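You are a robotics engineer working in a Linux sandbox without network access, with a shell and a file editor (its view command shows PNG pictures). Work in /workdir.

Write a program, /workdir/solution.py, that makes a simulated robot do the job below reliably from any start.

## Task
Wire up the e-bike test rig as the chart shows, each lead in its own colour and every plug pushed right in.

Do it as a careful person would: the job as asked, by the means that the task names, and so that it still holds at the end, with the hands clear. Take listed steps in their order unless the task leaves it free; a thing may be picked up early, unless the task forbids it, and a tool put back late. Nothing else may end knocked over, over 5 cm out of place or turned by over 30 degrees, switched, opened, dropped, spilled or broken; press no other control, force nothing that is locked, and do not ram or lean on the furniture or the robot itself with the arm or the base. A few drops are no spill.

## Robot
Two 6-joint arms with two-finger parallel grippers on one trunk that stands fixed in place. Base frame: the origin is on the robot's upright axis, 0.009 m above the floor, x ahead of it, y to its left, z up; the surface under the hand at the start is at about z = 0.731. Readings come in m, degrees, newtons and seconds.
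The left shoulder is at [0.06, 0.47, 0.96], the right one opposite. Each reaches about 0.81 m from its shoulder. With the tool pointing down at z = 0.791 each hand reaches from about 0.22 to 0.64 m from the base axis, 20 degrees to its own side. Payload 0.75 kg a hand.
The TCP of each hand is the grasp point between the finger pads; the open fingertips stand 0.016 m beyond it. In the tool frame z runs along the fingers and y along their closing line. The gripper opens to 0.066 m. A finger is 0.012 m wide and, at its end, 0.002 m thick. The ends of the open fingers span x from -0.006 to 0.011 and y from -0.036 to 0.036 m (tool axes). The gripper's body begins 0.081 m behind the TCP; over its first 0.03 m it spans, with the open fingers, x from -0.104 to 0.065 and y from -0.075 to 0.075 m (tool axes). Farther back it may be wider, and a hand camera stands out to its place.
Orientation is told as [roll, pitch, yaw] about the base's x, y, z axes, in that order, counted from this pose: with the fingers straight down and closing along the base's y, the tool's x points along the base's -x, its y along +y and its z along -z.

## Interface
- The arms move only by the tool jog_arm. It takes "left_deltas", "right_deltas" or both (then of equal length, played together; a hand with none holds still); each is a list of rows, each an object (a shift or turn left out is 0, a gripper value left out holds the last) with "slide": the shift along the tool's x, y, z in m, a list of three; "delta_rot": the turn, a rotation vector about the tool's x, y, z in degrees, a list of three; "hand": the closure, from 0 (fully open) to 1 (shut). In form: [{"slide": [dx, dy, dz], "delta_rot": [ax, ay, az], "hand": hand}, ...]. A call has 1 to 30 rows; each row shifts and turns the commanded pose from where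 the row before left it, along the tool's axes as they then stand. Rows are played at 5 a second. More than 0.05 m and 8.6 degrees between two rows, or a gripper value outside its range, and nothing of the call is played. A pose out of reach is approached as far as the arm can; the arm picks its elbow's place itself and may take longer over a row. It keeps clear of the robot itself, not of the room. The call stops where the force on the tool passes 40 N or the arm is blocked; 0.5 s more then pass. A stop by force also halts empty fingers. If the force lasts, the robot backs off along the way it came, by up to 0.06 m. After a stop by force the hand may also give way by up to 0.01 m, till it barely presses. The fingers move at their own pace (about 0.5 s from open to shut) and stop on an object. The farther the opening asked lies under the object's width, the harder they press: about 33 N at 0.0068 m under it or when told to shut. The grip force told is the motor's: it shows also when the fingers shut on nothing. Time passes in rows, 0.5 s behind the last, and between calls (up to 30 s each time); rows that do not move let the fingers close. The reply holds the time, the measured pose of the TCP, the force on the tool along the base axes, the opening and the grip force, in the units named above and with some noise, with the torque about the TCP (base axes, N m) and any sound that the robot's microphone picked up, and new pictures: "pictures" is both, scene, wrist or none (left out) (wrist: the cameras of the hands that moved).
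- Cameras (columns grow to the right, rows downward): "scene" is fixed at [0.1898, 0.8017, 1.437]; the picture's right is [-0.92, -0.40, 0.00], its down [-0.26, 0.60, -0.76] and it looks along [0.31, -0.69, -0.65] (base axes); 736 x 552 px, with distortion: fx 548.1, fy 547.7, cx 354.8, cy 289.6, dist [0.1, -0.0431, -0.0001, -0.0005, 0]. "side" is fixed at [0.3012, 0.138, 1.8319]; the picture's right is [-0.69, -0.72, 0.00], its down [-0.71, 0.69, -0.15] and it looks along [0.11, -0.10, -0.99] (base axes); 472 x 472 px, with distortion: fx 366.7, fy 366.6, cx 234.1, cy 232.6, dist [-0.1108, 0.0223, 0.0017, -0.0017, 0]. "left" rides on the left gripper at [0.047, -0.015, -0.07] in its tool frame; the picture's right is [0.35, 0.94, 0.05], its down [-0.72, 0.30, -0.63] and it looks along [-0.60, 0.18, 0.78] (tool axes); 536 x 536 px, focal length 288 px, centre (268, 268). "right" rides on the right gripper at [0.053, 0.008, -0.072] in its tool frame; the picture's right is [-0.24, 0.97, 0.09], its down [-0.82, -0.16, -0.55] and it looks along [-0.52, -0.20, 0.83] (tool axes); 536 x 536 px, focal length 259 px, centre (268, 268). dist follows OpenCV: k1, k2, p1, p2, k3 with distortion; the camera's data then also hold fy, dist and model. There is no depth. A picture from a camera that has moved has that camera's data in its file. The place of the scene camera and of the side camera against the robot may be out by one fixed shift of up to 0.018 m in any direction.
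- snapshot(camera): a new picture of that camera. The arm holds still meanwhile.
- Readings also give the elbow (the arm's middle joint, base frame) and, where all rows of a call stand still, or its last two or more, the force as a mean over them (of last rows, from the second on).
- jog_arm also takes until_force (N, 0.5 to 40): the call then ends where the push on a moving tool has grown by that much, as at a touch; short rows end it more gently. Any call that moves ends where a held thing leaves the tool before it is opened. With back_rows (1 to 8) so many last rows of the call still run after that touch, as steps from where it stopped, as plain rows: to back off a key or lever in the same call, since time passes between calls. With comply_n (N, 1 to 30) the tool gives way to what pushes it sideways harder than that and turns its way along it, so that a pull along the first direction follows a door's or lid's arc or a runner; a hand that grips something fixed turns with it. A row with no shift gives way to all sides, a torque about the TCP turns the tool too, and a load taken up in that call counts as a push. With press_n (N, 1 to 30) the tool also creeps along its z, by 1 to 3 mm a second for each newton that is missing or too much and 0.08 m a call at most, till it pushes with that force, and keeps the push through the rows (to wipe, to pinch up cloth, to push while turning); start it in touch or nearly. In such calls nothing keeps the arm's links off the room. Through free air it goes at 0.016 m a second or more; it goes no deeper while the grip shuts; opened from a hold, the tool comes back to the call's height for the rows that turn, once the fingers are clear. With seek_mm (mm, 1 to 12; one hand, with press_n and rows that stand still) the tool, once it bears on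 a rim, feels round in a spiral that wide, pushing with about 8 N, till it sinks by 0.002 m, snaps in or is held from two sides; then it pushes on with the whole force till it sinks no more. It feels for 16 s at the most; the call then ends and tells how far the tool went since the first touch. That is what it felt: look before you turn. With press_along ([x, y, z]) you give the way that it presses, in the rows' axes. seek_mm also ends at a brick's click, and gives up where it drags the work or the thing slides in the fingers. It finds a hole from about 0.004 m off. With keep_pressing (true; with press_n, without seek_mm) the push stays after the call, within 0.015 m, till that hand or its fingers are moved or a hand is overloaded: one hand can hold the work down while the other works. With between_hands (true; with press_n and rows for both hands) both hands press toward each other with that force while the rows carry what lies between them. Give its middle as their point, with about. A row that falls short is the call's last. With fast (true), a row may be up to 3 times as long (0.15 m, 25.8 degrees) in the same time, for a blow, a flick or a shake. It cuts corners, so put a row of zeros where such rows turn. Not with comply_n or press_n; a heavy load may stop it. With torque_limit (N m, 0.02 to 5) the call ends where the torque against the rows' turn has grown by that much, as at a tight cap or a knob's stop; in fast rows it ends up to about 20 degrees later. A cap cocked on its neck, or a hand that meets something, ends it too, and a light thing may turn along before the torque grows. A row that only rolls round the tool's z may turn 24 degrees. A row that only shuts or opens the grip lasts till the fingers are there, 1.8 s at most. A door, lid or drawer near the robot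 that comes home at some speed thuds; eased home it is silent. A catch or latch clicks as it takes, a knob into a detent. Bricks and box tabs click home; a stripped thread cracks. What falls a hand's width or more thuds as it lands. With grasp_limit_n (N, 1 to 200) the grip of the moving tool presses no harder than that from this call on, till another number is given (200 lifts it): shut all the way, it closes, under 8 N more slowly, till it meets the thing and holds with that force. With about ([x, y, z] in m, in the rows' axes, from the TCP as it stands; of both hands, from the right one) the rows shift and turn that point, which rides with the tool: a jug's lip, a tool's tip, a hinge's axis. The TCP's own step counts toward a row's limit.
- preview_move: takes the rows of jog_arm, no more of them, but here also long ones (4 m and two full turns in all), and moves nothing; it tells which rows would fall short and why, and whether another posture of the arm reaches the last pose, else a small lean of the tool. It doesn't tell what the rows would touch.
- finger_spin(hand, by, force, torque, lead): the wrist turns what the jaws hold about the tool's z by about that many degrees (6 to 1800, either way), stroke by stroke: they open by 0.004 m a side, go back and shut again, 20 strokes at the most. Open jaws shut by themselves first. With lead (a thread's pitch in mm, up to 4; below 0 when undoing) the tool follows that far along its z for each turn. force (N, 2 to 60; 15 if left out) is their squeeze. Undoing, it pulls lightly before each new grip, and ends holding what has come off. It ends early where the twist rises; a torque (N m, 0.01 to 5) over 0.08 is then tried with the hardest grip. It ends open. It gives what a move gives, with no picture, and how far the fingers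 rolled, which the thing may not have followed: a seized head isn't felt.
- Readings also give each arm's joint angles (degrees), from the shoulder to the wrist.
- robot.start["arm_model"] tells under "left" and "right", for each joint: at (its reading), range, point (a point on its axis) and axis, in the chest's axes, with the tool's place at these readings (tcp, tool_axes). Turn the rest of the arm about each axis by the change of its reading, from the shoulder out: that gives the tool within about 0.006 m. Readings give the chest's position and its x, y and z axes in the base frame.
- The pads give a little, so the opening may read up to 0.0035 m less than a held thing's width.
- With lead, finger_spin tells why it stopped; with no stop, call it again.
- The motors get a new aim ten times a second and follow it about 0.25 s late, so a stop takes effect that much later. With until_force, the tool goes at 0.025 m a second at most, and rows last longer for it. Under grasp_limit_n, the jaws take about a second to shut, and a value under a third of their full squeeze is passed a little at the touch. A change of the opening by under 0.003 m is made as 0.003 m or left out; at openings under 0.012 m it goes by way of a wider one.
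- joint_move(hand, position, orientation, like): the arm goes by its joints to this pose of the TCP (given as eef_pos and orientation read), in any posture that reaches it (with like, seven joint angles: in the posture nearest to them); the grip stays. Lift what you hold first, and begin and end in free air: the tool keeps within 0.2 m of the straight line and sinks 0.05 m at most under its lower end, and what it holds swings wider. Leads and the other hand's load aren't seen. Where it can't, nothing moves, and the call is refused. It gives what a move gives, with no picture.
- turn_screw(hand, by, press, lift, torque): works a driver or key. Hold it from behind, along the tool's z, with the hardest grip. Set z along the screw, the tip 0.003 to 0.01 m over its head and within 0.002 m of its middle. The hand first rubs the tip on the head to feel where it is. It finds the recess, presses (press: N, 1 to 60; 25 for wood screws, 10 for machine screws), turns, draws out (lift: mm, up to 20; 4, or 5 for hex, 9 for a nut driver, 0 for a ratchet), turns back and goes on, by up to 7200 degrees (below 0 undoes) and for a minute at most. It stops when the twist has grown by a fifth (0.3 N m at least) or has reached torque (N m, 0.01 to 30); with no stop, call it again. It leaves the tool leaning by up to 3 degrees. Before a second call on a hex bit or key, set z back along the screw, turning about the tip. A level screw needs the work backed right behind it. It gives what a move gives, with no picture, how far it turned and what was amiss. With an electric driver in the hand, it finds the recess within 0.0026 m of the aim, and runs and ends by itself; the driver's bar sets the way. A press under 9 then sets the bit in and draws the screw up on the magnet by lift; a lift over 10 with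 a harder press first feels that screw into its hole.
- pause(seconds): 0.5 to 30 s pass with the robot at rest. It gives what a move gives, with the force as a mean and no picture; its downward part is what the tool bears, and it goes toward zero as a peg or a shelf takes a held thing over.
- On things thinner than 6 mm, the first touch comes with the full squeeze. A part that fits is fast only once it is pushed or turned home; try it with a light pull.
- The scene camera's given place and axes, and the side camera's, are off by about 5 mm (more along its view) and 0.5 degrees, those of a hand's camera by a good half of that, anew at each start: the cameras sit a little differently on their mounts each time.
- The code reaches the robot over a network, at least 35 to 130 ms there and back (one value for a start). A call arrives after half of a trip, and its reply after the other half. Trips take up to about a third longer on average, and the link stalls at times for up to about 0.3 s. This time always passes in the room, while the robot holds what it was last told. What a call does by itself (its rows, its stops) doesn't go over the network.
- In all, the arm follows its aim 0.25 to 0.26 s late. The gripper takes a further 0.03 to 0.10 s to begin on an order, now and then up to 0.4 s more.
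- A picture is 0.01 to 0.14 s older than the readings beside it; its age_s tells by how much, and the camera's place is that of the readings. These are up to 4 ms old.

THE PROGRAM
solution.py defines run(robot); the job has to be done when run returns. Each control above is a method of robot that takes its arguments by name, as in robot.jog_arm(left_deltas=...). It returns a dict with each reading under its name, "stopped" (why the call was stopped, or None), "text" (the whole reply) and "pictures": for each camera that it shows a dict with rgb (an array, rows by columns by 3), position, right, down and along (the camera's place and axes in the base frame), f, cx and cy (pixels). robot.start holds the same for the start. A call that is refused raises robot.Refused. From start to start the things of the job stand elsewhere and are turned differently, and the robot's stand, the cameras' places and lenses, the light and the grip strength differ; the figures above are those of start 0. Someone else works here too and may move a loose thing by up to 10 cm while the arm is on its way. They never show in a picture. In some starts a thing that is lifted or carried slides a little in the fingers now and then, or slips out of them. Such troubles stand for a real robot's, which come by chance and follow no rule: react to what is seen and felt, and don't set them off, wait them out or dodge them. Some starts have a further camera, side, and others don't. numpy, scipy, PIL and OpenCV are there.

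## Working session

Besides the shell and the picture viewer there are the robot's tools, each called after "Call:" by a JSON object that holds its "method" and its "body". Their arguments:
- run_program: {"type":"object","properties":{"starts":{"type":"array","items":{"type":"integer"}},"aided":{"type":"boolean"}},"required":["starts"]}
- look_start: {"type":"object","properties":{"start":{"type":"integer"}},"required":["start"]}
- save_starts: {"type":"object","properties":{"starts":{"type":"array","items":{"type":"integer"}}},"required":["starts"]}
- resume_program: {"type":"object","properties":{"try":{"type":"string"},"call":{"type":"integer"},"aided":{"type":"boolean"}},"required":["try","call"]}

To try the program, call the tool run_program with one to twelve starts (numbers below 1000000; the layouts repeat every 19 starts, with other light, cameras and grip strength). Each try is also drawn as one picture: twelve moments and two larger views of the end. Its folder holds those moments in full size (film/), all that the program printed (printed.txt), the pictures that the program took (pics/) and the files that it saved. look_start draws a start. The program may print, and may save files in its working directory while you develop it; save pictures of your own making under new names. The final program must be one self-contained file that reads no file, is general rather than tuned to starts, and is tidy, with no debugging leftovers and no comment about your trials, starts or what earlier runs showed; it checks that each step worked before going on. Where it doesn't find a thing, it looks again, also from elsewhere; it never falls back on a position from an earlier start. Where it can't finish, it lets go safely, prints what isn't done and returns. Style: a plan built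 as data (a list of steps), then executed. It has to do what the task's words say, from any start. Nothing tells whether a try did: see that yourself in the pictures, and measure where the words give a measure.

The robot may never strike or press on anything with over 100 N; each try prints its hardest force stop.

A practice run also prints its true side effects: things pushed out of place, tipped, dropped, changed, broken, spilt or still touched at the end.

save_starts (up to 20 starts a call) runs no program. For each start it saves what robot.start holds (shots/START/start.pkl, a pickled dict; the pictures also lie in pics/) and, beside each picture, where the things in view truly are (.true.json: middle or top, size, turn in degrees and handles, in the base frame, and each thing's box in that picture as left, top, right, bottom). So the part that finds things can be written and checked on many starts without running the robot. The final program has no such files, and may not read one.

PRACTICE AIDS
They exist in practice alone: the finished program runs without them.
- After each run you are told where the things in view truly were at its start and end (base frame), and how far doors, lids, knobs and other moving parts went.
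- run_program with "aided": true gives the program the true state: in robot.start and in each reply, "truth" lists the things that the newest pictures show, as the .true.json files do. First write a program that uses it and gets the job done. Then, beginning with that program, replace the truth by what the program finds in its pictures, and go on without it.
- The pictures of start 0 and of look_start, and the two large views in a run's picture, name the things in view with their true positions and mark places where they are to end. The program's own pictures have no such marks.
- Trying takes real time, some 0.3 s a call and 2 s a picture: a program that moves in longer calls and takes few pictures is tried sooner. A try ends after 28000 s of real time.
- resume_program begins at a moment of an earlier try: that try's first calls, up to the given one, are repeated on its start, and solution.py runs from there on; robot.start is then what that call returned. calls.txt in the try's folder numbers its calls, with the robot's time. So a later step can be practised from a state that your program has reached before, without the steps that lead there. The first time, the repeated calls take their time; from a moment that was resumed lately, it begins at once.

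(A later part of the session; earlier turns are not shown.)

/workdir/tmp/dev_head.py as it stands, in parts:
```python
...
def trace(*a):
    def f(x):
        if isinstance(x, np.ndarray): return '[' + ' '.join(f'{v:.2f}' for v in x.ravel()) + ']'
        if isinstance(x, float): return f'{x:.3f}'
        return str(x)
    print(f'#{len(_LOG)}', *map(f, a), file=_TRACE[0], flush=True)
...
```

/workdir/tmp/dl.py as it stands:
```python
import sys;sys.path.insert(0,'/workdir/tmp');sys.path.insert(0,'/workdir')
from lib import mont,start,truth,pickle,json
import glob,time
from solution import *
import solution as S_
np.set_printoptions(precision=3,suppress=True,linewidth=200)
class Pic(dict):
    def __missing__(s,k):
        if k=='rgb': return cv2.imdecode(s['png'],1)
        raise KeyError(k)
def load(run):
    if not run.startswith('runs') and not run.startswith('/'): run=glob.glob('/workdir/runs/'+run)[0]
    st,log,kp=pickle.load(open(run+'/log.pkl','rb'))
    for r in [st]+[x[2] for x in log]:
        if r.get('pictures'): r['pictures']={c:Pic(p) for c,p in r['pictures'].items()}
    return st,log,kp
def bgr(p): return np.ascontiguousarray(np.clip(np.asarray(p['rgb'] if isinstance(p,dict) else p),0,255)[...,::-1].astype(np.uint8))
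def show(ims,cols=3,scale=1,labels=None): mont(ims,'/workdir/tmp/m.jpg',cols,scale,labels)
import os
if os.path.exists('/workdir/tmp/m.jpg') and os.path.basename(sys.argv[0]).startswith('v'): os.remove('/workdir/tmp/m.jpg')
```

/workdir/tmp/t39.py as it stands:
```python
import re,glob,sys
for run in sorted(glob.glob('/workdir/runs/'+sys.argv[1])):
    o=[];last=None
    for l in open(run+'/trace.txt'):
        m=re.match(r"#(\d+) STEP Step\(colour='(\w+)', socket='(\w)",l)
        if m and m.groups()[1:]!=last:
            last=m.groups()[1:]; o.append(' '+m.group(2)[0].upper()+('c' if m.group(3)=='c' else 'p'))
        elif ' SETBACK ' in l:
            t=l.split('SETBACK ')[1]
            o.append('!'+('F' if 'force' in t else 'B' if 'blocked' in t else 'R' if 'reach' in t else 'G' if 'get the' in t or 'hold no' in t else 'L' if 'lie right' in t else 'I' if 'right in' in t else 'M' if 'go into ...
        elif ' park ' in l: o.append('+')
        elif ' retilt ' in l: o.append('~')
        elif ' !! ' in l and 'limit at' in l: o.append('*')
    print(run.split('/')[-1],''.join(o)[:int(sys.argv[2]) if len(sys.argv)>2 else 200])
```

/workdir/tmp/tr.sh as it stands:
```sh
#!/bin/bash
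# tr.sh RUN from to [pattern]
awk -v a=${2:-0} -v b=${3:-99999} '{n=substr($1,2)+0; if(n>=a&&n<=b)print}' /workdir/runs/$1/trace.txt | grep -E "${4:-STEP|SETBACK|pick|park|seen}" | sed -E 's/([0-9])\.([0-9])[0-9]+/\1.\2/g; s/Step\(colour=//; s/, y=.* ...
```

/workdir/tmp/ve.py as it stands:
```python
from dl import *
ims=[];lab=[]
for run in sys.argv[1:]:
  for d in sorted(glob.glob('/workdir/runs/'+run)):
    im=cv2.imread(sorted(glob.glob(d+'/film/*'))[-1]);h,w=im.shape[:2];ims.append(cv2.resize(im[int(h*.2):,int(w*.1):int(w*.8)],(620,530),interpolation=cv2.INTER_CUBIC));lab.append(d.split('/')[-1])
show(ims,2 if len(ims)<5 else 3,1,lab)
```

Call:
{"method": "run_program", "body": {"starts": [4000,4001,4002,4003,4004,4005,4006,4007,4008,4009,4010,1059]}}

```text
start 4000: the program ran to its end; ended at 828 s after 564 calls; force stops 0; side effects: none; picture: runs/049_start4000/film.png
truly, at the start (base frame, m): yellow lead middle [0.467, 0.065, 0.747]; yellow plug middle [0.46, 0.187, 0.748], turned -6.0 degrees; yellow plug middle [0.507, 0.186, 0.748], turned -8.0 degrees; red lead middle [0.405, -0.065, 0.747]; red plug middle [0.347, -0.183, 0.748], turned 159.0 degrees; red plug middle [0.392, -0.181, 0.748], turned -56.0 degrees; purple lead middle [0.457, -0.119, 0.744]; purple plug middle [0.47, -0.245, 0.748], turned 15.0 degrees; purple plug middle [0.513, -0.227, 0.748], turned 16.0 degrees; green lead middle [0.315, 0.298, 0.744]; green plug middle [0.285, 0.403, 0.748], turned -167.0 degrees; green plug middle [0.331, 0.414, 0.748], turned 13.0 degrees; orange lead middle [0.37, 0.095, 0.744]; orange plug middle [0.324, 0.211, 0.748], turned 36.0 degrees; orange plug middle [0.371, 0.22, 0.748], turned -170.0 degrees; blue lead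 middle [0.397, 0.282, 0.744]
truly, at the end (base frame, m): yellow lead middle [0.409, 0.235, 0.757]; yellow plug middle [0.524, 0.207, 0.775], turned 7.0 degrees; yellow plug middle [0.518, 0.291, 0.776], turned 112.0 degrees; red lead middle [0.422, 0.307, 0.762]; red plug middle [0.527, 0.167, 0.776], turned 94.0 degrees; red plug middle [0.505, 0.461, 0.776], turned -75.0 degrees; purple lead middle [0.446, -0.025, 0.761]; purple plug middle [0.552, -0.162, 0.776], turned 84.0 degrees; purple plug middle [0.53, 0.127, 0.776], turned 32.0 degrees; green lead middle [0.431, 0.213, 0.759]; green plug middle [0.533, 0.087, 0.776], turned -86.0 degrees; green plug middle [0.511, 0.376, 0.775], turned -27.0 degrees; orange lead middle [0.491, -0.102, 0.768]; orange plug middle [0.559, -0.247, 0.776], turned 94.0 degrees; blue lead middle [0.43, -0.042, 0.755]; blue plug middle [0.546, -0.077, 0.775], turned 45.0 degrees
12 of 12 plugs are right in.
real 1114 cpu 50 pics 101

start 4001: the program ran to its end; ended at 850 s after 581 calls; force stops 0; side effects: none; picture: runs/049_start4001/film.png
truly, at the start (base frame, m): yellow lead middle [0.446, -0.104, 0.744]; yellow plug middle [0.378, -0.002, 0.747], turned 27.0 degrees; yellow plug middle [0.421, 0.019, 0.747], turned -154.0 degrees; red lead middle [0.321, -0.195, 0.745]; red plug middle [0.275, -0.31, 0.747], turned 169.0 degrees; red plug middle [0.321, -0.32, 0.747], turned 169.0 degrees; purple lead middle [0.377, -0.297, 0.743]; purple plug middle [0.32, -0.408, 0.747], turned -16.0 degrees; purple plug middle [0.366, -0.421, 0.747], turned 163.0 degrees; green lead middle [0.24, 0.178, 0.743]; green plug middle [0.269, 0.299, 0.747], turned -24.0 degrees; green plug middle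 [0.313, 0.28, 0.747], turned -24.0 degrees; orange lead middle [0.346, -0.05, 0.745]; orange plug middle [0.309, 0.068, 0.747], turned -175.0 degrees; orange plug middle [0.357, 0.076, 0.747], turned -175.0 degrees; blue lead middle [0.438, 0.202, 0.743]
truly, at the end (base frame, m): yellow lead middle [0.383, 0.085, 0.754]; yellow plug middle [0.49, 0.056, 0.775], turned 87.0 degrees; yellow plug middle [0.491, 0.14, 0.775], turned 88.0 degrees; red lead middle [0.423, 0.163, 0.763]; red plug middle [0.49, 0.016, 0.775], turned 88.0 degrees; red plug middle [0.494, 0.311, 0.775], turned 151.0 degrees; purple lead middle [0.392, -0.168, 0.757]; purple plug middle [0.485, -0.314, 0.775], turned -67.0 degrees; purple plug middle [0.489, -0.025, 0.775], turned -88.0 degrees; green lead middle [0.417, 0.081, 0.767]; green plug middle [0.489, -0.065, 0.775], turned -91.0 degrees; green plug middle [0.493, 0.225, 0.775], turned -79.0 degrees; orange lead middle [0.397, -0.254, 0.764]; orange plug middle [0.484, -0.399, 0.775], turned -92.0 degrees; orange plug middle [0.488, -0.105, 0.775], turned 91.0 degrees; blue lead middle [0.385, -0.211, 0.755]
12 of 12 plugs are right in.
real 1173 cpu 51 pics 104

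start 4002: the program ran to its end; ended at 905 s after 567 calls; force stops 0; side effects: none; picture: runs/049_start4002/film.png
truly, at the start (base frame, m): yellow lead middle [0.473, 0.422, 0.75]; yellow plug middle [0.395, 0.522, 0.751], turned -147.0 degrees; yellow plug middle [0.437, 0.539, 0.752], turned -150.0 degrees; red lead middle [0.481, 0.259, 0.75]; red plug middle [0.549, 0.149, 0.751], turned 42.0 degrees; red plug middle [0.577, 0.187, 0.752], turned 33.0 degrees; purple lead middle [0.451, 0.337, 0.75]; purple plug middle [0.568, 0.285, 0.752], turned 69.0 degrees; purple plug middle [0.572, 0.335, 0.752], turned 32.0 degrees; green lead middle [0.141, 0.621, 0.748]; green plug middle [0.042, 0.697, 0.752], turned 43.0 degrees; green plug middle [0.078, 0.729, 0.752], turned 42.0 degrees; orange lead middle [0.476, 0.315, 0.749]; orange plug middle [0.372, 0.397, 0.753], turned -96.0 degrees; orange plug middle [0.434, 0.429, 0.752], turned 37.0 degrees; blue lead middle [0.216, 0.663, 0.748]
truly, at the end (base frame, m): yellow lead middle [0.339, 0.58, 0.77]; yellow plug middle [0.38, 0.704, 0.779], turned -50.0 degrees; yellow plug middle [0.436, 0.641, 0.779], turned 117.0 degrees; red lead middle [0.311, 0.677, 0.778]; red plug middle [0.268, 0.831, 0.78], turned -45.0 degrees; red plug middle [0.462, 0.611, 0.78], turned 114.0 degrees; purple lead middle [0.539, 0.434, 0.765]; purple plug middle [0.49, 0.58, 0.779], turned -48.0 degrees; purple plug middle [0.682, 0.363, 0.779], turned -48.0 degrees; green lead middle [0.359, 0.597, 0.774]; green plug middle [0.516, 0.551, 0.779], turned -49.0 degrees; green plug middle [0.324, 0.767, 0.779], turned -38.0 degrees; orange lead middle [0.604, 0.383, 0.776]; orange plug middle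 [0.542, 0.521, 0.78], turned -52.0 degrees; orange plug middle [0.738, 0.3, 0.78], turned 131.0 degrees; blue lead middle [0.508, 0.391, 0.76]
12 of 12 plugs are right in.
real 1307 cpu 59 pics 106

start 4003: the program ran to its end; ended at 910 s after 619 calls; force stops 0; side effects: none; picture: runs/049_start4003/film.png
truly, at the start (base frame, m): yellow lead middle [0.44, -0.048, 0.748]; yellow plug middle [0.38, 0.061, 0.751], turned 19.0 degrees; yellow plug middle [0.426, 0.076, 0.751], turned 28.0 degrees; red lead middle [0.331, -0.141, 0.748]; red plug middle [0.306, -0.263, 0.751], turned 0.0 degrees; red plug middle [0.353, -0.265, 0.751], turned 180.0 degrees; purple lead middle [0.309, -0.212, 0.752]; purple plug middle [0.332, -0.332, 0.751], turned -6.0 degrees; purple plug middle [0.4, -0.293, 0.751], turned -143.0 degrees; green lead middle [0.353, 0.277, 0.748]; green plug middle [0.308, 0.394, 0.751], turned 12.0 degrees; green plug middle [0.356, 0.402, 0.751], turned 10.0 degrees; orange lead middle [0.408, 0.022, 0.749]; orange plug middle [0.371, 0.14, 0.751], turned 4.0 degrees; orange plug middle [0.419, 0.143, 0.751], turned -176.0 degrees; blue lead middle [0.484, 0.25, 0.748]
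truly, at the end (base frame, m): yellow lead middle [0.426, 0.171, 0.766]; yellow plug middle [0.538, 0.222, 0.778], turned 89.0 degrees; red lead middle [0.448, 0.239, 0.767]; red plug middle [0.535, 0.098, 0.779], turned 86.0 degrees; red plug middle [0.543, 0.392, 0.779], turned 92.0 degrees; purple lead middle [0.434, -0.086, 0.766]; purple plug middle [0.534, 0.057, 0.779], turned 80.0 degrees; purple plug middle [0.526, -0.232, 0.779], turned 79.0 degrees; green lead middle [0.444, 0.163, 0.764]; green plug middle [0.533, 0.017, 0.779], turned -90.0 degrees; green plug middle [0.541, 0.307, 0.779], turned 44.0 degrees; orange lead middle [0.435, -0.168, 0.759]; orange plug middle [0.523, -0.317, 0.779], turned 90.0 degrees; blue lead middle [0.409, -0.1, 0.759]; blue plug middle [0.53, -0.063, 0.779], turned -91.0 degrees; blue plug middle [0.528, -0.148, 0.779], turned -84.0 degrees
12 of 12 plugs are right in.
real 1235 cpu 54 pics 105

start 4004: the program ran to its end; ended at 972 s after 644 calls; force stops 0; side effects: none; picture: runs/049_start4004/film.png
truly, at the start (base frame, m): yellow lead middle [0.363, -0.177, 0.748]; yellow plug middle [0.381, -0.054, 0.747], turned -179.0 degrees; yellow plug middle [0.436, -0.073, 0.746], turned 159.0 degrees; red lead middle [0.347, -0.191, 0.747]; red plug middle [0.282, -0.298, 0.746], turned 163.0 degrees; red plug middle [0.337, -0.317, 0.747], turned 168.0 degrees; purple lead middle [0.373, -0.247, 0.745]; purple plug middle [0.4, -0.373, 0.747], turned -157.0 degrees; purple plug middle [0.461, -0.337, 0.747], turned -149.0 degrees; green lead middle [0.289, 0.236, 0.743]; green plug middle [0.262, 0.358, 0.747], turned 3.0 degrees; green plug middle [0.31, 0.359, 0.747], turned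 2.0 degrees; orange lead middle [0.345, -0.064, 0.744]; orange plug middle [0.345, 0.061, 0.747], turned 169.0 degrees; orange plug middle [0.392, 0.051, 0.747], turned 169.0 degrees; blue lead middle [0.467, 0.224, 0.743]
truly, at the end (base frame, m): yellow lead middle [0.39, 0.111, 0.752]; yellow plug middle [0.509, 0.161, 0.774], turned -78.0 degrees; yellow plug middle [0.509, 0.076, 0.774], turned 90.0 degrees; red lead middle [0.415, 0.185, 0.76]; red plug middle [0.509, 0.331, 0.774], turned 86.0 degrees; red plug middle [0.509, 0.036, 0.774], turned 90.0 degrees; purple lead middle [0.414, -0.15, 0.758]; purple plug middle [0.509, -0.004, 0.775], turned 109.0 degrees; purple plug middle [0.509, -0.294, 0.774], turned 74.0 degrees; green lead middle [0.435, 0.099, 0.766]; green plug middle [0.509, -0.044, 0.774], turned -92.0 degrees; green plug middle [0.508, 0.245, 0.775], turned -168.0 degrees; orange lead middle [0.422, -0.234, 0.761]; orange plug middle [0.509, -0.379, 0.774], turned -90.0 degrees; orange plug middle [0.509, -0.084, 0.774], turned 104.0 degrees; blue lead middle [0.427, -0.11, 0.755]
12 of 12 plugs are right in.
real 1317 cpu 54 pics 111

start 4005: the program ran to its end; ended at 846 s after 583 calls; force stops 0; side effects: none; picture: runs/049_start4005/film.png
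truly, at the start (base frame, m): yellow lead middle [0.565, -0.279, 0.748]; yellow plug middle [0.533, -0.159, 0.752], turned -177.0 degrees; yellow plug middle [0.581, -0.156, 0.752], turned -177.0 degrees; red lead middle [0.371, -0.48, 0.743]; red plug middle [0.426, -0.594, 0.752], turned -145.0 degrees; red plug middle [0.462, -0.562, 0.752], turned -140.0 degrees; purple lead middle [0.514, -0.473, 0.748]; purple plug middle [0.564, -0.587, 0.752], turned 36.0 degrees; purple plug middle [0.604, -0.559, 0.752], turned -145.0 degrees; green lead middle [0.367, -0.012, 0.748]; green plug middle [0.326, 0.107, 0.752], turned 10.0 degrees; green plug middle [0.373, 0.113, 0.752], turned 8.0 degrees; orange lead middle [0.388, -0.332, 0.748]; orange plug middle [0.384, -0.208, 0.752], turned 176.0 degrees; orange plug middle [0.423, -0.214, 0.752], turned 164.0 degrees; blue lead middle [0.519, -0.066, 0.748]
truly, at the end (base frame, m): yellow lead middle [0.497, -0.086, 0.761]; yellow plug middle [0.614, -0.112, 0.78], turned 92.0 degrees; yellow plug middle [0.604, -0.028, 0.78], turned 99.0 degrees; red lead middle [0.51, -0.017, 0.768]; red plug middle [0.583, 0.14, 0.779], turned -82.0 degrees; red plug middle [0.619, -0.152, 0.78], turned -85.0 degrees; purple lead middle [0.549, -0.345, 0.763]; purple plug middle [0.624, -0.192, 0.78], turned -94.0 degrees; purple plug middle [0.659, -0.479, 0.78], turned -84.0 degrees; green lead middle [0.514, -0.098, 0.772]; green plug middle [0.593, 0.056, 0.78], turned -82.0 degrees; green plug middle [0.628, -0.231, 0.779], turned 71.0 degrees; orange lead middle [0.568, -0.428, 0.779]; orange plug middle [0.669, -0.564, 0.781], turned -84.0 degrees; orange plug middle [0.633, -0.272, 0.78], turned -135.0 degrees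; blue lead middle [0.534, -0.332, 0.772]
12 of 12 plugs are right in.
real 1097 cpu 56 pics 102

start 4006: the program ran to its end; ended at 880 s after 593 calls; force stops 0; side effects: none; picture: runs/049_start4006/film.png
truly, at the start (base frame, m): yellow lead middle [0.468, -0.086, 0.748]; yellow plug middle [0.415, 0.026, 0.75], turned 14.0 degrees; yellow plug middle [0.462, 0.039, 0.75], turned 15.0 degrees; red lead middle [0.344, -0.192, 0.746]; red plug middle [0.271, -0.294, 0.75], turned -25.0 degrees; red plug middle [0.315, -0.314, 0.75], turned 154.0 degrees; purple lead middle [0.476, -0.2, 0.747]; purple plug middle [0.429, -0.318, 0.75], turned -18.0 degrees; purple plug middle [0.47, -0.321, 0.75], turned -11.0 degrees; green lead middle [0.308, 0.25, 0.746]; green plug middle [0.271, 0.37, 0.75], turned 8.0 degrees; green plug middle [0.319, 0.375, 0.75], turned 6.0 degrees; orange lead middle [0.347, 0.033, 0.746]; orange plug middle [0.384, 0.152, 0.75], turned 89.0 degrees; orange plug middle [0.426, 0.13, 0.75], turned 151.0 degrees; blue lead middle [0.415, 0.228, 0.746]
truly, at the end (base frame, m): yellow lead middle [0.413, 0.168, 0.759]; yellow plug middle [0.524, 0.127, 0.777], turned 16.0 degrees; yellow plug middle [0.526, 0.212, 0.778], turned 89.0 degrees; red lead middle [0.432, 0.233, 0.764]; red plug middle [0.524, 0.087, 0.778], turned 87.0 degrees; red plug middle [0.529, 0.382, 0.778], turned 80.0 degrees; purple lead middle [0.426, -0.095, 0.758]; purple plug middle [0.523, 0.047, 0.777], turned 88.0 degrees; green lead middle [0.451, 0.153, 0.77]; green plug middle [0.522, 0.007, 0.778], turned 138.0 degrees; green plug middle [0.527, 0.297, 0.778], turned 37.0 degrees; orange lead middle [0.449, -0.18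, 0.766]; orange plug middle [0.516, -0.328, 0.778], turned 97.0 degrees; orange plug middle [0.521, -0.034, 0.777], turned -87.0 degrees; blue lead middle [0.408, -0.097, 0.76]; blue plug middle [0.521, -0.073, 0.778], turned -92.0 degrees
12 of 12 plugs are right in.
real 1242 cpu 55 pics 103

start 4007: the program ran to its end; ended at 952 s after 605 calls; force stops 0; side effects: none; picture: runs/049_start4007/film.png
truly, at the start (base frame, m): yellow lead middle [0.601, -0.292, 0.75]; yellow plug middle [0.527, -0.198, 0.754], turned 36.0 degrees; yellow plug middle [0.566, -0.17, 0.754], turned -145.0 degrees; red lead middle [0.393, -0.39, 0.75]; red plug middle [0.428, -0.51, 0.754], turned -153.0 degrees; red plug middle [0.471, -0.488, 0.754], turned -153.0 degrees; purple lead middle [0.544, -0.446, 0.75]; purple plug middle [0.599, -0.568, 0.754], turned 30.0 degrees; purple plug middle [0.628, -0.526, 0.754], turned 30.0 degrees; green lead middle [0.383, -0.047, 0.75]; green plug middle [0.36, 0.076, 0.754], turned 179.0 degrees; green plug middle [0.408, 0.076, 0.754], turned 179.0 degrees; orange lead middle [0.46, -0.262, 0.75]; orange plug middle [0.381, -0.176, 0.754], turned 26.0 degrees; orange plug middle [0.416, -0.138, 0.754], turned 172.0 degrees; blue lead middle [0.559, 0.072, 0.75]
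truly, at the end (base frame, m): yellow lead middle [0.503, -0.05, 0.763]; yellow plug middle [0.616, -0.085, 0.781], turned 87.0 degrees; yellow plug middle [0.608, -0.001, 0.781], turned 95.0 degrees; red lead middle [0.536, 0.014, 0.772]; red plug middle [0.592, 0.168, 0.781], turned -151.0 degrees; red plug middle [0.62, -0.125, 0.782], turned -89.0 degrees; purple lead middle [0.545, -0.317, 0.762]; purple plug middle [0.624, -0.165, 0.781], turned -82.0 degrees; purple plug middle [0.652, -0.453, 0.781], turned -93.0 degrees; green lead middle [0.518, -0.069, 0.769]; green plug middle [0.6, 0.084, 0.782], turned -81.0 degrees; green plug middle [0.628, -0.205, 0.782], turned 119.0 degrees; orange lead middle [0.557, -0.401, 0.769]; orange plug middle [0.66, -0.538, 0.782], turned -85.0 degrees; orange plug middle [0.632, -0.245, 0.782], turned 90.0 degrees; blue lead middle [0.527, -0.326, 0.765]
12 of 12 plugs are right in.
real 1297 cpu 58 pics 111

start 4008: the program ran to its end; ended at 817 s after 576 calls; force stops 0; side effects: none; picture: runs/049_start4008/film.png
truly, at the start (base frame, m): yellow lead middle [0.361, 0.085, 0.75]; yellow plug middle [0.395, 0.203, 0.751], turned 151.0 degrees; yellow plug middle [0.438, 0.181, 0.751], turned 152.0 degrees; red lead middle [0.35, -0.053, 0.748]; red plug middle [0.293, -0.164, 0.751], turned -16.0 degrees; red plug middle [0.339, -0.178, 0.751], turned 163.0 degrees; purple lead middle [0.381, -0.166, 0.748]; purple plug middle [0.357, -0.292, 0.751], turned 12.0 degrees; purple plug middle [0.404, -0.282, 0.751], turned -168.0 degrees; green lead middle [0.407, 0.279, 0.748]; green plug middle [0.422, 0.387, 0.751], turned -176.0 degrees; green plug middle [0.47, 0.39, 0.751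], turned 4.0 degrees; orange lead middle [0.27, -0.049, 0.748]; orange plug middle [0.273, 0.076, 0.751], turned -12.0 degrees; orange plug middle [0.32, 0.065, 0.751], turned 164.0 degrees; blue lead middle [0.36, 0.344, 0.748]
truly, at the end (base frame, m): yellow lead middle [0.407, 0.249, 0.758]; yellow plug middle [0.525, 0.287, 0.779], turned 82.0 degrees; yellow plug middle [0.525, 0.202, 0.778], turned 53.0 degrees; red lead middle [0.43, 0.309, 0.766]; red plug middle [0.526, 0.163, 0.779], turned 68.0 degrees; red plug middle [0.524, 0.457, 0.78], turned -33.0 degrees; purple lead middle [0.437, -0.027, 0.77]; purple plug middle [0.526, 0.122, 0.779], turned -89.0 degrees; purple plug middle [0.528, -0.168, 0.779], turned 90.0 degrees; green lead middle [0.454, 0.225, 0.769]; green plug middle [0.526, 0.083, 0.779], turned 87.0 degrees; green plug middle [0.524, 0.372, 0.779], turned 112.0 degrees; orange lead middle [0.455, -0.106, 0.773]; orange plug middle [0.528, -0.253, 0.779], turned 90.0 degrees; orange plug middle [0.526, 0.042, 0.779], turned 14.0 degrees; blue lead middle [0.407, -0.038, 0.759]
12 of 12 plugs are right in.
real 1171 cpu 48 pics 102

start 4009: the program ran to its end; ended at 872 s after 611 calls; force stops 0; side effects: none; picture: runs/049_start4009/film.png
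truly, at the start (base frame, m): yellow lead middle [0.422, -0.203, 0.755]; yellow plug middle [0.427, -0.078, 0.745], turned -4.0 degrees; yellow plug middle [0.474, -0.097, 0.745], turned -26.0 degrees; red lead middle [0.367, -0.313, 0.744]; red plug middle [0.296, -0.42, 0.746], turned 156.0 degrees; red plug middle [0.341, -0.432, 0.746], turned 158.0 degrees; purple lead middle [0.408, -0.365, 0.744]; purple plug middle [0.376, -0.485, 0.746], turned 173.0 degrees; purple plug middle [0.425, -0.49, 0.746], turned -1.0 degrees; green lead middle [0.269, 0.119, 0.739]; green plug middle [0.309, 0.238, 0.745], turned -30.0 degrees; green plug middle [0.35, 0.214, 0.745], turned -30.0 degrees; orange lead middle [0.282, -0.097, 0.742]; orange plug middle [0.297, 0.027, 0.746], turned -18.0 degrees; orange plug middle [0.342, 0.013, 0.746], turned -14.0 degrees; blue lead middle [0.434, 0.142, 0.742]
truly, at the end (base frame, m): yellow lead middle [0.425, 0.045, 0.755]; yellow plug middle [0.546, 0.087, 0.773], turned -92.0 degrees; yellow plug middle [0.542, 0.002, 0.773], turned -93.0 degrees; red lead middle [0.458, 0.115, 0.76]; red plug middle [0.554, 0.256, 0.773], turned -92.0 degrees; red plug middle [0.54, -0.038, 0.773], turned -44.0 degrees; purple lead middle [0.436, -0.218, 0.755]; purple plug middle [0.525, -0.367, 0.773], turned 74.0 degrees; purple plug middle [0.538, -0.078, 0.774], turned -55.0 degrees; green lead middle [0.446, 0.032, 0.766]; green plug middle [0.55, 0.171, 0.774], turned -96.0 degrees; green plug middle [0.536, -0.118, 0.774], turned -117.0 degrees; orange lead middle [0.434, -0.301, 0.757]; orange plug middle [0.534, -0.158, 0.774], turned 173.0 degrees; orange plug middle [0.521, -0.452, 0.774], turned -110.0 degrees; blue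 lead middle [0.506, -0.285, 0.76]
12 of 12 plugs are right in.
real 1149 cpu 52 pics 110

start 4010: the program ran to its end; ended at 898 s after 600 calls; force stops 0; side effects: none; picture: runs/049_start4010/film.png
truly, at the start (base frame, m): yellow lead middle [0.378, -0.033, 0.741]; yellow plug middle [0.386, 0.088, 0.739], turned -12.0 degrees; yellow plug middle [0.433, 0.078, 0.739], turned -12.0 degrees; red lead middle [0.409, -0.111, 0.737]; red plug middle [0.4, -0.226, 0.739], turned -161.0 degrees; red plug middle [0.451, -0.236, 0.739], turned -170.0 degrees; purple lead middle [0.434, -0.277, 0.739]; purple plug middle [0.443, -0.4, 0.739], turned 16.0 degrees; purple plug middle [0.49, -0.388, 0.739], turned 15.0 degrees; green lead middle [0.322, 0.267, 0.736]; green plug middle [0.249, 0.369, 0.739], turned 26.0 degrees; green plug middle [0.293, 0.389, 0.739], turned 25.0 degrees; orange lead middle [0.405, -0.114, 0.737]; orange plug middle [0.326, -0.012, 0.739], turned 25.0 degrees; orange plug middle [0.372, 0.003, 0.739], turned -155.0 degrees; blue lead middle [0.431, 0.253, 0.736]
truly, at the end (base frame, m): yellow lead middle [0.446, 0.151, 0.774]; yellow plug middle [0.528, 0.121, 0.767], turned -59.0 degrees; yellow plug middle [0.518, 0.205, 0.768], turned 130.0 degrees; red lead middle [0.447, 0.219, 0.758]; red plug middle [0.498, 0.374, 0.767], turned -54.0 degrees; red plug middle [0.533, 0.081, 0.767], turned -85.0 degrees; purple lead middle [0.464, -0.115, 0.753]; purple plug middle [0.573, -0.246, 0.767], turned -84.0 degrees; purple plug middle [0.538, 0.041, 0.767], turned 101.0 degrees; green lead middle [0.43, 0.135, 0.751]; green plug middle [0.508, 0.289, 0.767], turned 145.0 degrees; green plug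 middle [0.543, 0.002, 0.767], turned -87.0 degrees; orange lead middle [0.472, -0.197, 0.752]; orange plug middle [0.548, -0.038, 0.767], turned -72.0 degrees; orange plug middle [0.583, -0.331, 0.767], turned 146.0 degrees; blue lead middle [0.453, -0.142, 0.749]
12 of 12 plugs are right in.
real 1351 cpu 57 pics 111

start 1059: the program ran to its end; ended at 1140 s after 791 calls; force stops 1, the hardest at 40 N; side effects: none; picture: runs/049_start1059/film.png
truly, at the start (base frame, m): yellow lead middle [0.417, 0.379, 0.757]; yellow plug middle [0.342, 0.479, 0.757], turned -134.0 degrees; yellow plug middle [0.395, 0.504, 0.756], turned -156.0 degrees; red lead middle [0.415, 0.358, 0.756]; red plug middle [0.445, 0.237, 0.756], turned -152.0 degrees; red plug middle [0.498, 0.262, 0.756], turned -147.0 degrees; purple lead middle [0.473, 0.337, 0.754]; purple plug middle [0.582, 0.267, 0.756], turned -112.0 degrees; purple plug middle [0.599, 0.335, 0.756], turned -104.0 degrees; green lead middle [0.073, 0.619, 0.752]; green plug middle [-0.033, 0.686, 0.756], turned 48.0 degrees; green plug middle [0.0, 0.721, 0.756], turned 47.0 degrees; orange lead middle [0.324, 0.446, 0.753]; orange plug middle [0.236, 0.535, 0.756], turned -146.0 degrees; orange plug middle [0.276, 0.56, 0.756], turned -146.0 degrees; blue lead middle [0.206, 0.736, 0.752]
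truly, at the end (base frame, m): yellow lead middle [0.242, 0.611, 0.771]; yellow plug middle [0.281, 0.721, 0.783], turned -42.0 degrees; yellow plug middle [0.341, 0.661, 0.783], turned 134.0 degrees; red lead middle [0.209, 0.679, 0.776]; red plug middle [0.161, 0.841, 0.783], turned -44.0 degrees; red plug middle [0.369, 0.633, 0.783], turned -46.0 degrees; purple lead middle [0.432, 0.435, 0.771]; purple plug middle [0.398, 0.604, 0.783], turned 126.0 degrees; purple plug middle [0.603, 0.4, 0.783], turned 119.0 degrees; green lead middle [0.268, 0.626, 0.787]; green plug middle [0.221, 0.78, 0.784], turned 133.0 degrees; green plug middle [0.426, 0.576, 0.783], turned -87.0 degrees; orange lead middle [0.509, 0.393, 0.778]; orange plug middle [0.663, 0.34, 0.784], turned 149.0 degrees; orange plug middle [0.455, 0.548, 0.783], turned -42.0 degrees; blue lead middle [0.428, 0.405, 0.763]
12 of 12 plugs are right in.
real 1620 cpu 69 pics 137
```

```bash
cd /workdir/tmp && python3 t39.py '049*' 260 | head -30; python3 ve.py '049*'
```

```text
049_start1059  Yc Yp Bc Bp Rc!M314+ Rp Pp*!I467 Pc Oc Op Gp!R620+ Gc+
049_start4000  Bc Bp Oc Op+ Yc Yp Gp Gc Rc Rp Pp Pc
049_start4001  Bc+ Bp Oc Op Yc Yp Rc Rp Pp Pc Gp Gc
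049_start4002  Yc Yp Pp Pc Bc Bp Gp~ Gc Rc Rp Oc Op~
049_start4003  Oc Op Yc~ Yp Bc Bp Rc+ Rp Pp Pc Gp Gc
049_start4004  Yc Yp Bc+ Bp Rc Rp Pp!I371 Pc~ Oc Op Gp Gc
049_start4005  Bc Bp Yc Yp Pp Pc!I277 Rc Rp~ Oc Op Gp Gc
049_start4006  Yc~ Yp Pp~ Pc Oc Op Bc Bp Gp Gc Rc!R487+ Rp
049_start4007  Yc Yp+ Pp Pc Bc+ Bp Rc Rp+~ Oc Op Gp Gc
049_start4008  Bc Bp Yc Yp Gp Gc Rc Rp Pp Pc~ Oc Op
049_start4009  Yc Yp Bc+ Bp Rc Rp Pp!I350 Pc!I414 Oc Op Gp Gc
049_start4010  Bc+ Bp Yc Yp Rc Rp Pp+ Pc Oc Op Gp Gc
```

View /workdir/tmp/m.jpg

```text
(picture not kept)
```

```bash
cd /workdir/tmp && ./tr.sh 049_start1059 305 318 "STEP|SETBACK|pick|park|seen|held|grasp|!!|retilt|entry|lower|hoist" 200 20; echo; ./tr.sh 049_start1059 610 622 "STEP|SETBACK|pick|park|seen|held|grasp|!!|retilt|entry" 200 20; echo; ./tr.sh 049_start4006 478 490 "STEP|SETBACK|pick|park|seen|held|grasp|!!|retilt|entry" 200 20; for a in "049_start4004 368 395" "049_start4005 274 295" "049_start4009 347 370" "049_start4009 411 430" "049_start1059 464 490"; do echo; ./tr.sh $a "STEP|SETBACK|seen|held|!!" 160 7; done
```

```text
#312 held 0.8 [3.1 -0.1 11.4] [56.3 0.3 10.3] tip [0.7 59.7 3.8] [0.2 -0.3] w 11.2
#314 SETBACK the plug did not go into the socket

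#615 grasp 2.0 30.0 11.4
#616 held 0.8 [-1.3 -0.2 10.5] [57.2 0.2 2.6] tip [-212.5 389.7 32.0] [57.2 -2.8] w 11.4
#620 !! 868.8 left hand out of reach, approached as far as the arm can: row 9 (row 9: the arm can't take that pose from this posture; short by 0.0 m and 1.0 degrees)
#620 SETBACK a move was cut short (out of reach)

#482 grasp -3.0 30.0 11.1
#483 held 0.9 [2.5 -0.1 13.4] [47.1 -0.1 32.5] tip [-260.5 -327.7 35.2] [-52.5 2.5] w 11.1
#487 SETBACK the right arm cannot reach there

#368 held 0.8 [1.0 0.7 13.7] [51.4 -0.2 25.2] tip [6.7 -269.6 -0.8] [0.3 -2.5] w 11.2
#371 seen purple -0.2 1.0 [6.8 -0.0 0.6] [-0.5 1.0]
#371 SETBACK the plug is not right in
#371 STEP 'purple', 'TAIL LAMP'
#372 seen purple -0.2 0.8 [7.1 -0.1 0.3] [-0.5 0.2]
#375 held 0.8 [6.2 0.4 11.4] [52.2 -0.5 23.4] tip [6.6 -269.9 0.6] [0.4 0.4] w 11.2
#393 seen purple -0.2 1.0 [10.3 -0.0 -0.1] [-0.1 -0.1]

#274 held 0.6 [2.8 0.1 13.0] [50.5 0.0 26.9] tip [7.1 20.0 -0.0] [0.2 -3.2] w 11.2
#277 seen purple 0.0 1.0 [7.4 0.2 -0.3] [0.2 -0.1]
#277 SETBACK the plug is not right in
#277 STEP 'purple', 'controller 3'
#278 seen purple 0.0 0.8 [7.7 0.0 -0.3] [-0.0 0.0]
#281 held 0.8 [7.8 -0.3 14.4] [53.0 -0.0 21.7] tip [7.6 20.0 -0.8] [0.2 2.7] w 11.3
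#295 seen purple 0.0 0.9 [10.8 0.1 -0.5] [0.1 1.0]

#347 held 0.8 [4.5 0.4 12.6] [54.1 0.1 18.7] tip [7.9 -269.4 -0.2] [0.0 -1.2] w 11.2
#350 seen purple -0.2 0.9 [8.0 -0.0 0.9] [-0.6 0.8]
#350 SETBACK the plug is not right in
#350 STEP 'purple', 'TAIL LAMP'
#351 seen purple -0.2 0.8 [8.3 0.0 0.4] [-0.3 0.0]
#354 held 0.8 [7.7 0.6 10.7] [51.1 -0.2 25.8] tip [7.7 -269.5 0.4] [-0.2 -1.8] w 11.2
#369 seen purple -0.2 0.9 [10.6 -0.1 -0.5] [-0.6 0.5]

#411 held 0.7 [2.6 0.3 12.6] [47.0 -0.0 32.6] tip [7.0 20.5 -2.5] [-0.0 -8.3] w 11.2
#414 seen purple 0.0 1.0 [7.8 0.2 -0.3] [-0.8 -0.3]
#414 SETBACK the plug is not right in
#414 STEP 'purple', 'controller 3'
#415 seen purple 0.0 0.9 [7.8 0.0 0.2] [-1.2 0.4]
#418 held 0.8 [7.7 0.6 10.7] [51.7 0.0 24.5] tip [7.1 20.3 0.6] [0.2 -0.8] w 11.3

#464 held 0.7 [0.9 0.1 12.3] [50.8 -0.2 26.3] tip [8.6 -270.4 -2.2] [-0.4 -4.0] w 11.2
#467 seen purple -0.2 1.0 [9.1 0.0 -0.2] [0.4 -0.5]
#467 SETBACK the plug is not right in
#467 STEP 'purple', 'TAIL LAMP'
#469 seen purple -0.2 0.8 [9.1 -0.2 0.5] [0.4 0.1]
#472 held 0.9 [10.0 0.0 10.9] [52.2 0.4 23.6] tip [8.6 -269.6 1.0] [-1.2 1.1] w 11.2
#490 seen purple -0.2 0.9 [10.6 -0.0 0.3] [-0.4 1.2]
```

```bash
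cd /workdir/tmp && cat > t73.py <<'E'
import glob,re,numpy as np,collections
F=collections.defaultdict(list);N=collections.Counter()
for f in sorted(glob.glob('../runs/03[89]*/trace.txt')+glob.glob('../runs/040*/trace.txt')+glob.glob('../runs/04[789]*/trace.txt')):
    col=None;mx=0;first=False;prev=None
    for l in open(f):
        w=l.split()
        if len(w)<2: continue
        if w[1]=='STEP': col=re.findall(r"'([^']*)'",l);col=(col[0],col[1][:4]);first=col!=prev;prev=col;mx=0
        if w[1]=='push': mx=max(mx,float(w[2]))
        if w[1]=='!!' and 'snap' in l and first: F[col].append(mx);first=False
        if w[1]=='SETBACK' and 'not right' in l: N[col]+=1
for k in sorted(F): print(k,len(F[k]),np.round(np.percentile(F[k],[10,50,90,100])),N[k])
E
python3 t73.py; ./tr.sh 049_start4004 335 368 "push|held" 120 40
```

```text
('blue', 'HORN') 55 [11. 16. 24. 31.] 8
('blue', 'cont') 58 [11. 16. 24. 33.] 1
('green', 'DISP') 56 [14. 19. 25. 28.] 1
('green', 'cont') 53 [11. 17. 24. 25.] 3
('orange', 'THRO') 55 [11. 14. 22. 25.] 0
('orange', 'cont') 54 [11. 16. 21. 27.] 0
('purple', 'TAIL') 54 [13. 18. 23. 34.] 4
('purple', 'cont') 54 [12. 18. 25. 29.] 4
('red', 'BRAK') 52 [11. 18. 22. 25.] 1
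('red', 'cont') 54 [11. 14. 22. 25.] 0
('yellow', 'HEAD') 58 [ 9. 16. 22. 27.] 0
('yellow', 'cont') 54 [13. 17. 23. 29.] 3
#335 held 0.9 [1.6 0.5 14.2] [52.4 -0.2 23.0] tip [-42.5 -267.7 30.3] [0.2 1.1] w 11.2
#337 held 0.9 [2.0 0.6 13.1] [52.3 -0.3 23.1] tip [-6.2 -273.3 0.4] [-0.5 -0.1] w 11.2
#337 push 0.0 [-6.3 -3.5 -0.6] [-3.3 -0.8 1.0] [-3.2 -0.4 0.0]
#338 push 0.0 [-5.4 -2.4 -0.2] [-1.0 -0.4 1.7] [-2.2 -0.1 0.0]
#339 push 0.0 [-4.8 -0.8 0.0] [-2.4 -0.4 1.0] [-0.7 0.0 0.0]
#340 push 0.0 [-3.6 0.1 0.1] [-3.2 -1.9 1.8] [0.1 0.1 0.0]
#341 push 0.0 [-2.7 0.9 0.1] [-4.3 -1.5 1.0] [0.9 0.1 0.0]
#342 push 0.0 [-1.6 0.4 0.4] [-3.3 -2.1 2.1] [0.3 0.3 0.0]
#343 push 0.0 [-0.5 0.6 0.3] [-2.7 -1.5 0.6] [0.4 0.2 0.0]
#344 push 0.0 [-0.2 0.3 -1.0] [-1.6 -1.0 0.6] [0.2 -1.0 0.0]
#345 push 0.0 [0.2 0.4 -0.9] [-3.6 -1.6 0.7] [0.3 -0.9 0.0]
#346 push 0.0 [1.4 -0.8 0.5] [-4.3 -1.3 0.1] [-0.5 0.6 0.0]
#347 push 0.0 [1.7 -0.8 -0.2] [-4.7 -1.4 1.6] [-0.4 -0.2 -0.3]
#348 push 1.8 [2.4 -0.4 -0.6] [-7.3 -2.4 1.8] [-0.2 -0.5 -0.3]
#349 push 3.6 [3.0 -0.0 -1.1] [-9.9 -3.4 2.3] [0.0 -0.9 -0.3]
#350 push 5.4 [3.5 -0.0 -1.3] [-8.5 -0.6 0.1] [0.1 -1.1 -0.3]
#351 push 7.2 [3.7 -0.2 -1.4] [-7.5 -0.5 -2.6] [-0.3 -1.1 -0.3]
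#352 push 9.0 [4.1 -0.4 -1.5] [-9.9 0.6 -3.5] [-0.3 -1.3 -0.3]
#353 push 10.8 [4.1 -0.4 -1.5] [-11.2 -1.2 -2.5] [-0.3 -1.3 -0.2]
#354 push 12.6 [4.4 -0.3 -1.4] [-13.0 -1.2 -3.4] [-0.3 -1.1 -0.1]
#355 push 14.4 [4.7 -0.3 -1.3] [-14.1 1.0 -5.2] [-0.3 -1.1 -0.1]
#356 push 16.2 [4.8 -0.3 -1.2] [-15.8 -1.5 -5.1] [-0.3 -1.0 -0.1]
#357 push 18.0 [5.5 -0.5 -0.8] [-16.6 1.5 -5.1] [-0.5 -0.6 -0.1]
#358 push 19.8 [5.6 -0.5 -0.8] [-20.1 -1.6 -4.6] [-0.5 -0.6 -0.1]
#359 push 21.6 [5.6 -0.5 -0.8] [-20.9 -1.0 -4.6] [-0.5 -0.6 -0.1]
#360 push 23.4 [6.6 -0.7 -0.3] [-23.3 0.4 -5.5] [-0.5 -0.2 -0.1]
#361 push 23.4 [6.7 -0.7 -0.3] [-24.0 -0.5 -3.9] [-0.5 -0.2 -0.1]
#362 push 25.2 [6.8 -0.6 -0.4] [-26.3 -1.2 -5.2] [-0.5 -0.2 -0.1]
#363 push 27.0 [7.1 -0.6 -0.4] [-31.6 -1.6 -3.2] [-0.5 -0.3 -0.1]
#364 push 28.8 [7.1 -0.3 -0.4] [-30.1 1.2 -3.8] [-0.2 -0.3 -0.1]
#365 push 30.6 [7.1 -0.2 -0.5] [-32.3 -1.7 -1.6] [-0.2 -0.3 -0.1]
#366 push 32.4 [7.6 -0.3 -0.2] [-31.8 0.8 -3.9] [-0.2 -0.1 -0.1]
#367 push 34.2 [7.6 -0.2 -0.2] [-36.2 -1.0 -3.5] [-0.2 -0.1 -0.2]
#368 held 0.8 [1.0 0.7 13.7] [51.4 -0.2 25.2] tip [6.7 -269.6 -0.8] [0.3 -2.5] w 11.2
```

```bash
cd /workdir/tmp && ./tr.sh 049_start4006 472 520 "STEP|SETBACK|pick|park|seen|held|grasp|!!|retilt|entry|hoist" 170 24; echo; ./tr.sh 049_start1059 0 999 "!!" 170 24; ./tr.sh 049_start1059 205 350 "STEP|SETBACK|pick|park|seen|held|grasp|!!|retilt|entry" 170 30
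```

```text
#473 seen green -0.0 0.9 [10.9 -0.1 -1.0] [0.2 1.3]
#474 STEP 'red', 'controller 2'
#476 pick 10.7 right [-260.4 -325.7 -32.6] -113.1 [37.0 0.0 -3.0] True [49.0 30.2 101.6 -9.5 84.6 -12.9]
#482 grasp -3.0 30.0 11.1
#483 held 0.9 [2.5 -0.1 13.4] [47.1 -0.1 32.5] tip [-260.5 -327.7 35.2] [-52.5 2.5] w 11.1
#484 hoist [-188.5 -296.3 255.0] [-186.6 -294.0 260.1] [55.4 -9.8 113.5 -39.6 70.0 -82.1]
#485 hoist [-130.0 -296.3 510.0] [-131.0 -296.6 515.0] [48.0 -13.9 78.6 -39.8 69.8 -82.7]
#486 hoist [-109.6 287.6 510.0] [-166.4 161.4 461.9] [68.1 45.7 23.8 -37.8 22.9 -84.7]
#487 hoist [-109.6 287.6 380.0] [-156.0 188.5 363.2] [68.0 51.6 26.9 -39.3 21.5 -83.0]
#487 SETBACK the right arm cannot reach there
#488 hoist [-143.0 188.5 255.0] [-141.8 187.6 259.8] [60.7 54.6 32.5 -151.4 -23.6 -52.4]
#489 hoist [-130.0 188.5 510.0] [-155.9 138.4 490.6] [60.0 41.0 26.6 -151.8 -22.5 -52.4]
#490 hoist [-132.8 -125.8 510.0] [-134.9 -130.7 514.2] [36.5 7.2 52.3 -150.7 -70.8 -53.3]
#491 hoist [-132.8 -125.8 380.0] [-134.8 -130.7 380.0] [36.5 8.0 70.8 -150.3 -69.7 -53.6]
#492 park 5.4 [-140.0 90.0 -28.5] 90.0 [52.0 51.1 60.0 -150.2 -44.0 -53.7]
#499 STEP 'red', 'controller 2'
#503 pick 0.9 left [-148.1 87.6 -30.3] 94.9 [19.0 0.0 -3.0] True [-52.3 52.4 51.6 7.4 92.4 35.3]
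#510 grasp -3.0 30.0 11.5
#511 held 1.0 [2.8 -0.5 11.9] [54.3 0.2 18.0] tip [-148.8 90.7 32.1] [57.1 0.8] w 11.5
#512 hoist [-137.9 60.2 255.0] [-130.3 64.0 256.9] [-52.3 17.0 75.0 14.4 69.6 127.2]
#513 hoist [-130.0 60.2 510.0] [-124.9 68.0 515.0] [-51.6 8.5 49.1 14.6 69.8 127.2]
#514 hoist [-110.7 299.7 510.0] [-109.7 309.7 512.7] [-26.2 -13.7 74.3 14.4 70.0 127.5]
#515 hoist [-110.7 299.7 380.0] [-108.1 308.5 387.9] [-26.3 -11.4 89.6 14.6 70.1 127.1]
#516 held 0.9 [2.9 -0.7 11.8] [54.4 0.0 17.9] tip [-40.3 57.4 35.3] [0.0 0.1] w 11.1

#463 !! 652.8 stopped in row 1 (left hand): the force on the tool passed its limit at 40 N (the readings are from after the stop); the commanded pose is now the measured 
#620 !! 868.8 left hand out of reach, approached as far as the arm can: row 9 (row 9: the arm can't take that pose from this posture; short by 0.0 m and 1.0 degrees)
#216 seen blue -0.1 0.9 [10.4 -0.0 -0.3] [-0.1 1.2]
#217 STEP 'red', 'controller 2'
#218 pick 2.3 left [-208.7 -278.7 -29.4] -81.5 [19.0 0.0 -3.0] True [-23.9 16.9 116.0 -9.9 29.3 -156.8]
#224 grasp -3.0 30.0 11.2
#225 held 0.8 [3.2 -0.0 11.1] [53.9 0.0 19.2] tip [-206.4 -283.2 33.3] [-56.6 -0.2] w 11.2
#232 held 0.7 [6.2 -1.0 7.5] [57.2 -2.1 0.4] tip [-38.8 61.9 44.2] [0.0 19.1] w 11.2
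#232 entry 1.1 7.0 [14.5 2.8 141.6 -145.1 -26.4 -57.0]
#234 held 0.7 [3.1 -0.1 11.5] [56.4 0.7 10.0] tip [-12.2 59.8 -6.3] [-1.1 -9.9] w 11.2
#246 held 0.8 [3.2 -0.1 11.3] [56.4 0.5 9.5] tip [-6.3 59.5 -5.0] [0.1 -6.1] w 11.2
#250 held 0.8 [3.0 -0.0 11.6] [56.2 0.5 10.8] tip [-7.4 61.0 -5.0] [0.6 -5.0] w 11.2
#267 held 0.7 [3.0 -0.0 11.6] [56.3 0.4 10.5] tip [0.1 59.2 -5.5] [0.0 -3.4] w 11.2
#271 held 0.8 [3.0 -0.0 11.6] [56.3 0.3 10.4] tip [-9.1 59.4 1.1] [0.5 -1.8] w 11.2
#287 held 0.8 [2.8 -0.0 11.9] [56.1 0.3 11.2] tip [1.1 59.4 -0.5] [-0.2 -2.5] w 11.2
#291 held 0.9 [2.9 -0.0 11.9] [56.1 0.3 11.2] tip [-7.0 59.4 5.3] [0.3 -1.3] w 11.2
#312 held 0.8 [3.1 -0.1 11.4] [56.3 0.3 10.3] tip [0.7 59.7 3.8] [0.2 -0.3] w 11.2
#314 SETBACK the plug did not go into the socket
#323 park 4.3 [-140.0 -360.0 -28.5] -90.0 [-19.4 37.0 78.5 -7.2 55.5 -147.7]
#331 STEP 'red', 'controller 2'
#333 pick 2.1 left [-130.9 -362.8 -30.7] -105.9 [25.0 0.0 -3.0] True [-12.5 35.3 85.2 151.9 -44.8 68.7]
#339 grasp -3.0 30.0 11.4
#340 held 0.9 [2.6 -0.0 10.8] [50.6 0.0 26.8] tip [-130.3 -367.7 37.3] [-55.2 -2.8] w 11.4
#346 held 0.9 [2.7 -0.0 10.7] [50.3 -0.0 27.4] tip [-42.6 60.9 29.7] [0.0 -0.9] w 11.4
#346 entry 0.4 7.0 [11.3 2.2 146.9 61.8 23.5 94.0]
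#348 held 0.9 [2.8 -0.1 10.7] [51.3 -0.2 25.3] tip [-6.9 60.2 1.1] [0.0 2.2] w 11.4
```

```bash
cd /workdir/tmp && python3 final.py && cp clean.py ../solution.py && cp clean.py clean_050.py && cd .. && python3 -c "import solution" && grep -n "print(\|open(\|import " solution.py && grep -n "#" solution.py | grep -v "# ---" | sed 's/.*# //' | head -60
```

```text
unused top run
2148 lines
13:from collections import namedtuple
14:from contextlib import suppress
15:from functools import lru_cache
16:from itertools import combinations, permutations, product
18:import cv2
19:import numpy as np
20:from scipy.optimize import linear_sum_assignment
21:from scipy.spatial.transform import Rotation
2133:        print(f"Nothing is wired: {setback}.")
2146:        print(f"Not done: {step.colour} lead to {step.socket} ({cell.troubles.get(step, 'not seen right in')}).")
2147:    print(f"{len(plan) - len(undone)} of {len(plan)} plugs are right in.")
how many of the rig's marks bear the pose out
A bold sans-serif face: advance and strokes (x, y pairs), capitals 100 high.
A flat pattern in space: its middle, its full extent across and downward, and its looks.
front and top of ports, handlebar and chart
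degrees
cameras differ most in their reds
the rig's shadow was taken for the boot
N m per radian
with its command farther ahead than this, the turret stalls
a degree to spare is worth most at the shoulder
the command is not known exactly
the plug in the fingers: in the tool frame, and as it lay
of its top, in the base frame
for the y of each socket that holds a plug, its colour
whether a snap has been heard; the sockets that gave one
the lead colour last seen at each point of the table
for each colour, the y at which to look first for its plugs
the step and the choice of every pick so far
for each step of the plan, its last setback
stretched out, the shoulder is slow
the wrist has stuck where it is straight
How to take a lying plug: the hand's lean, the fingers' place along the body and their opening.
limits in newtons
left to itself a lead lies in a U; this is the length of each leg
a grip farther back than this takes the plug by its cord
a finger's edge can pass for the plug's
from here on the socket holds the pin's tip from the sides
a pin that stops short of this has missed the socket
from here on a plug stays in the socket by itself
short of this, it may hang askew
of the body's height over the socket's axis; with its tail up, it jams
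newtons
between the plugs of a lead that is laid out slack
held this high by one end, a lead hangs clear, or its other end lies on the table
how far behind a held plug its lead hangs down
of a spot from which a plug would have to be moved once more
The grips that are good enough to push a plug in with, and their costs.
the plug does not turn quite all the way
if not direct, the plug is first laid down elsewhere
```

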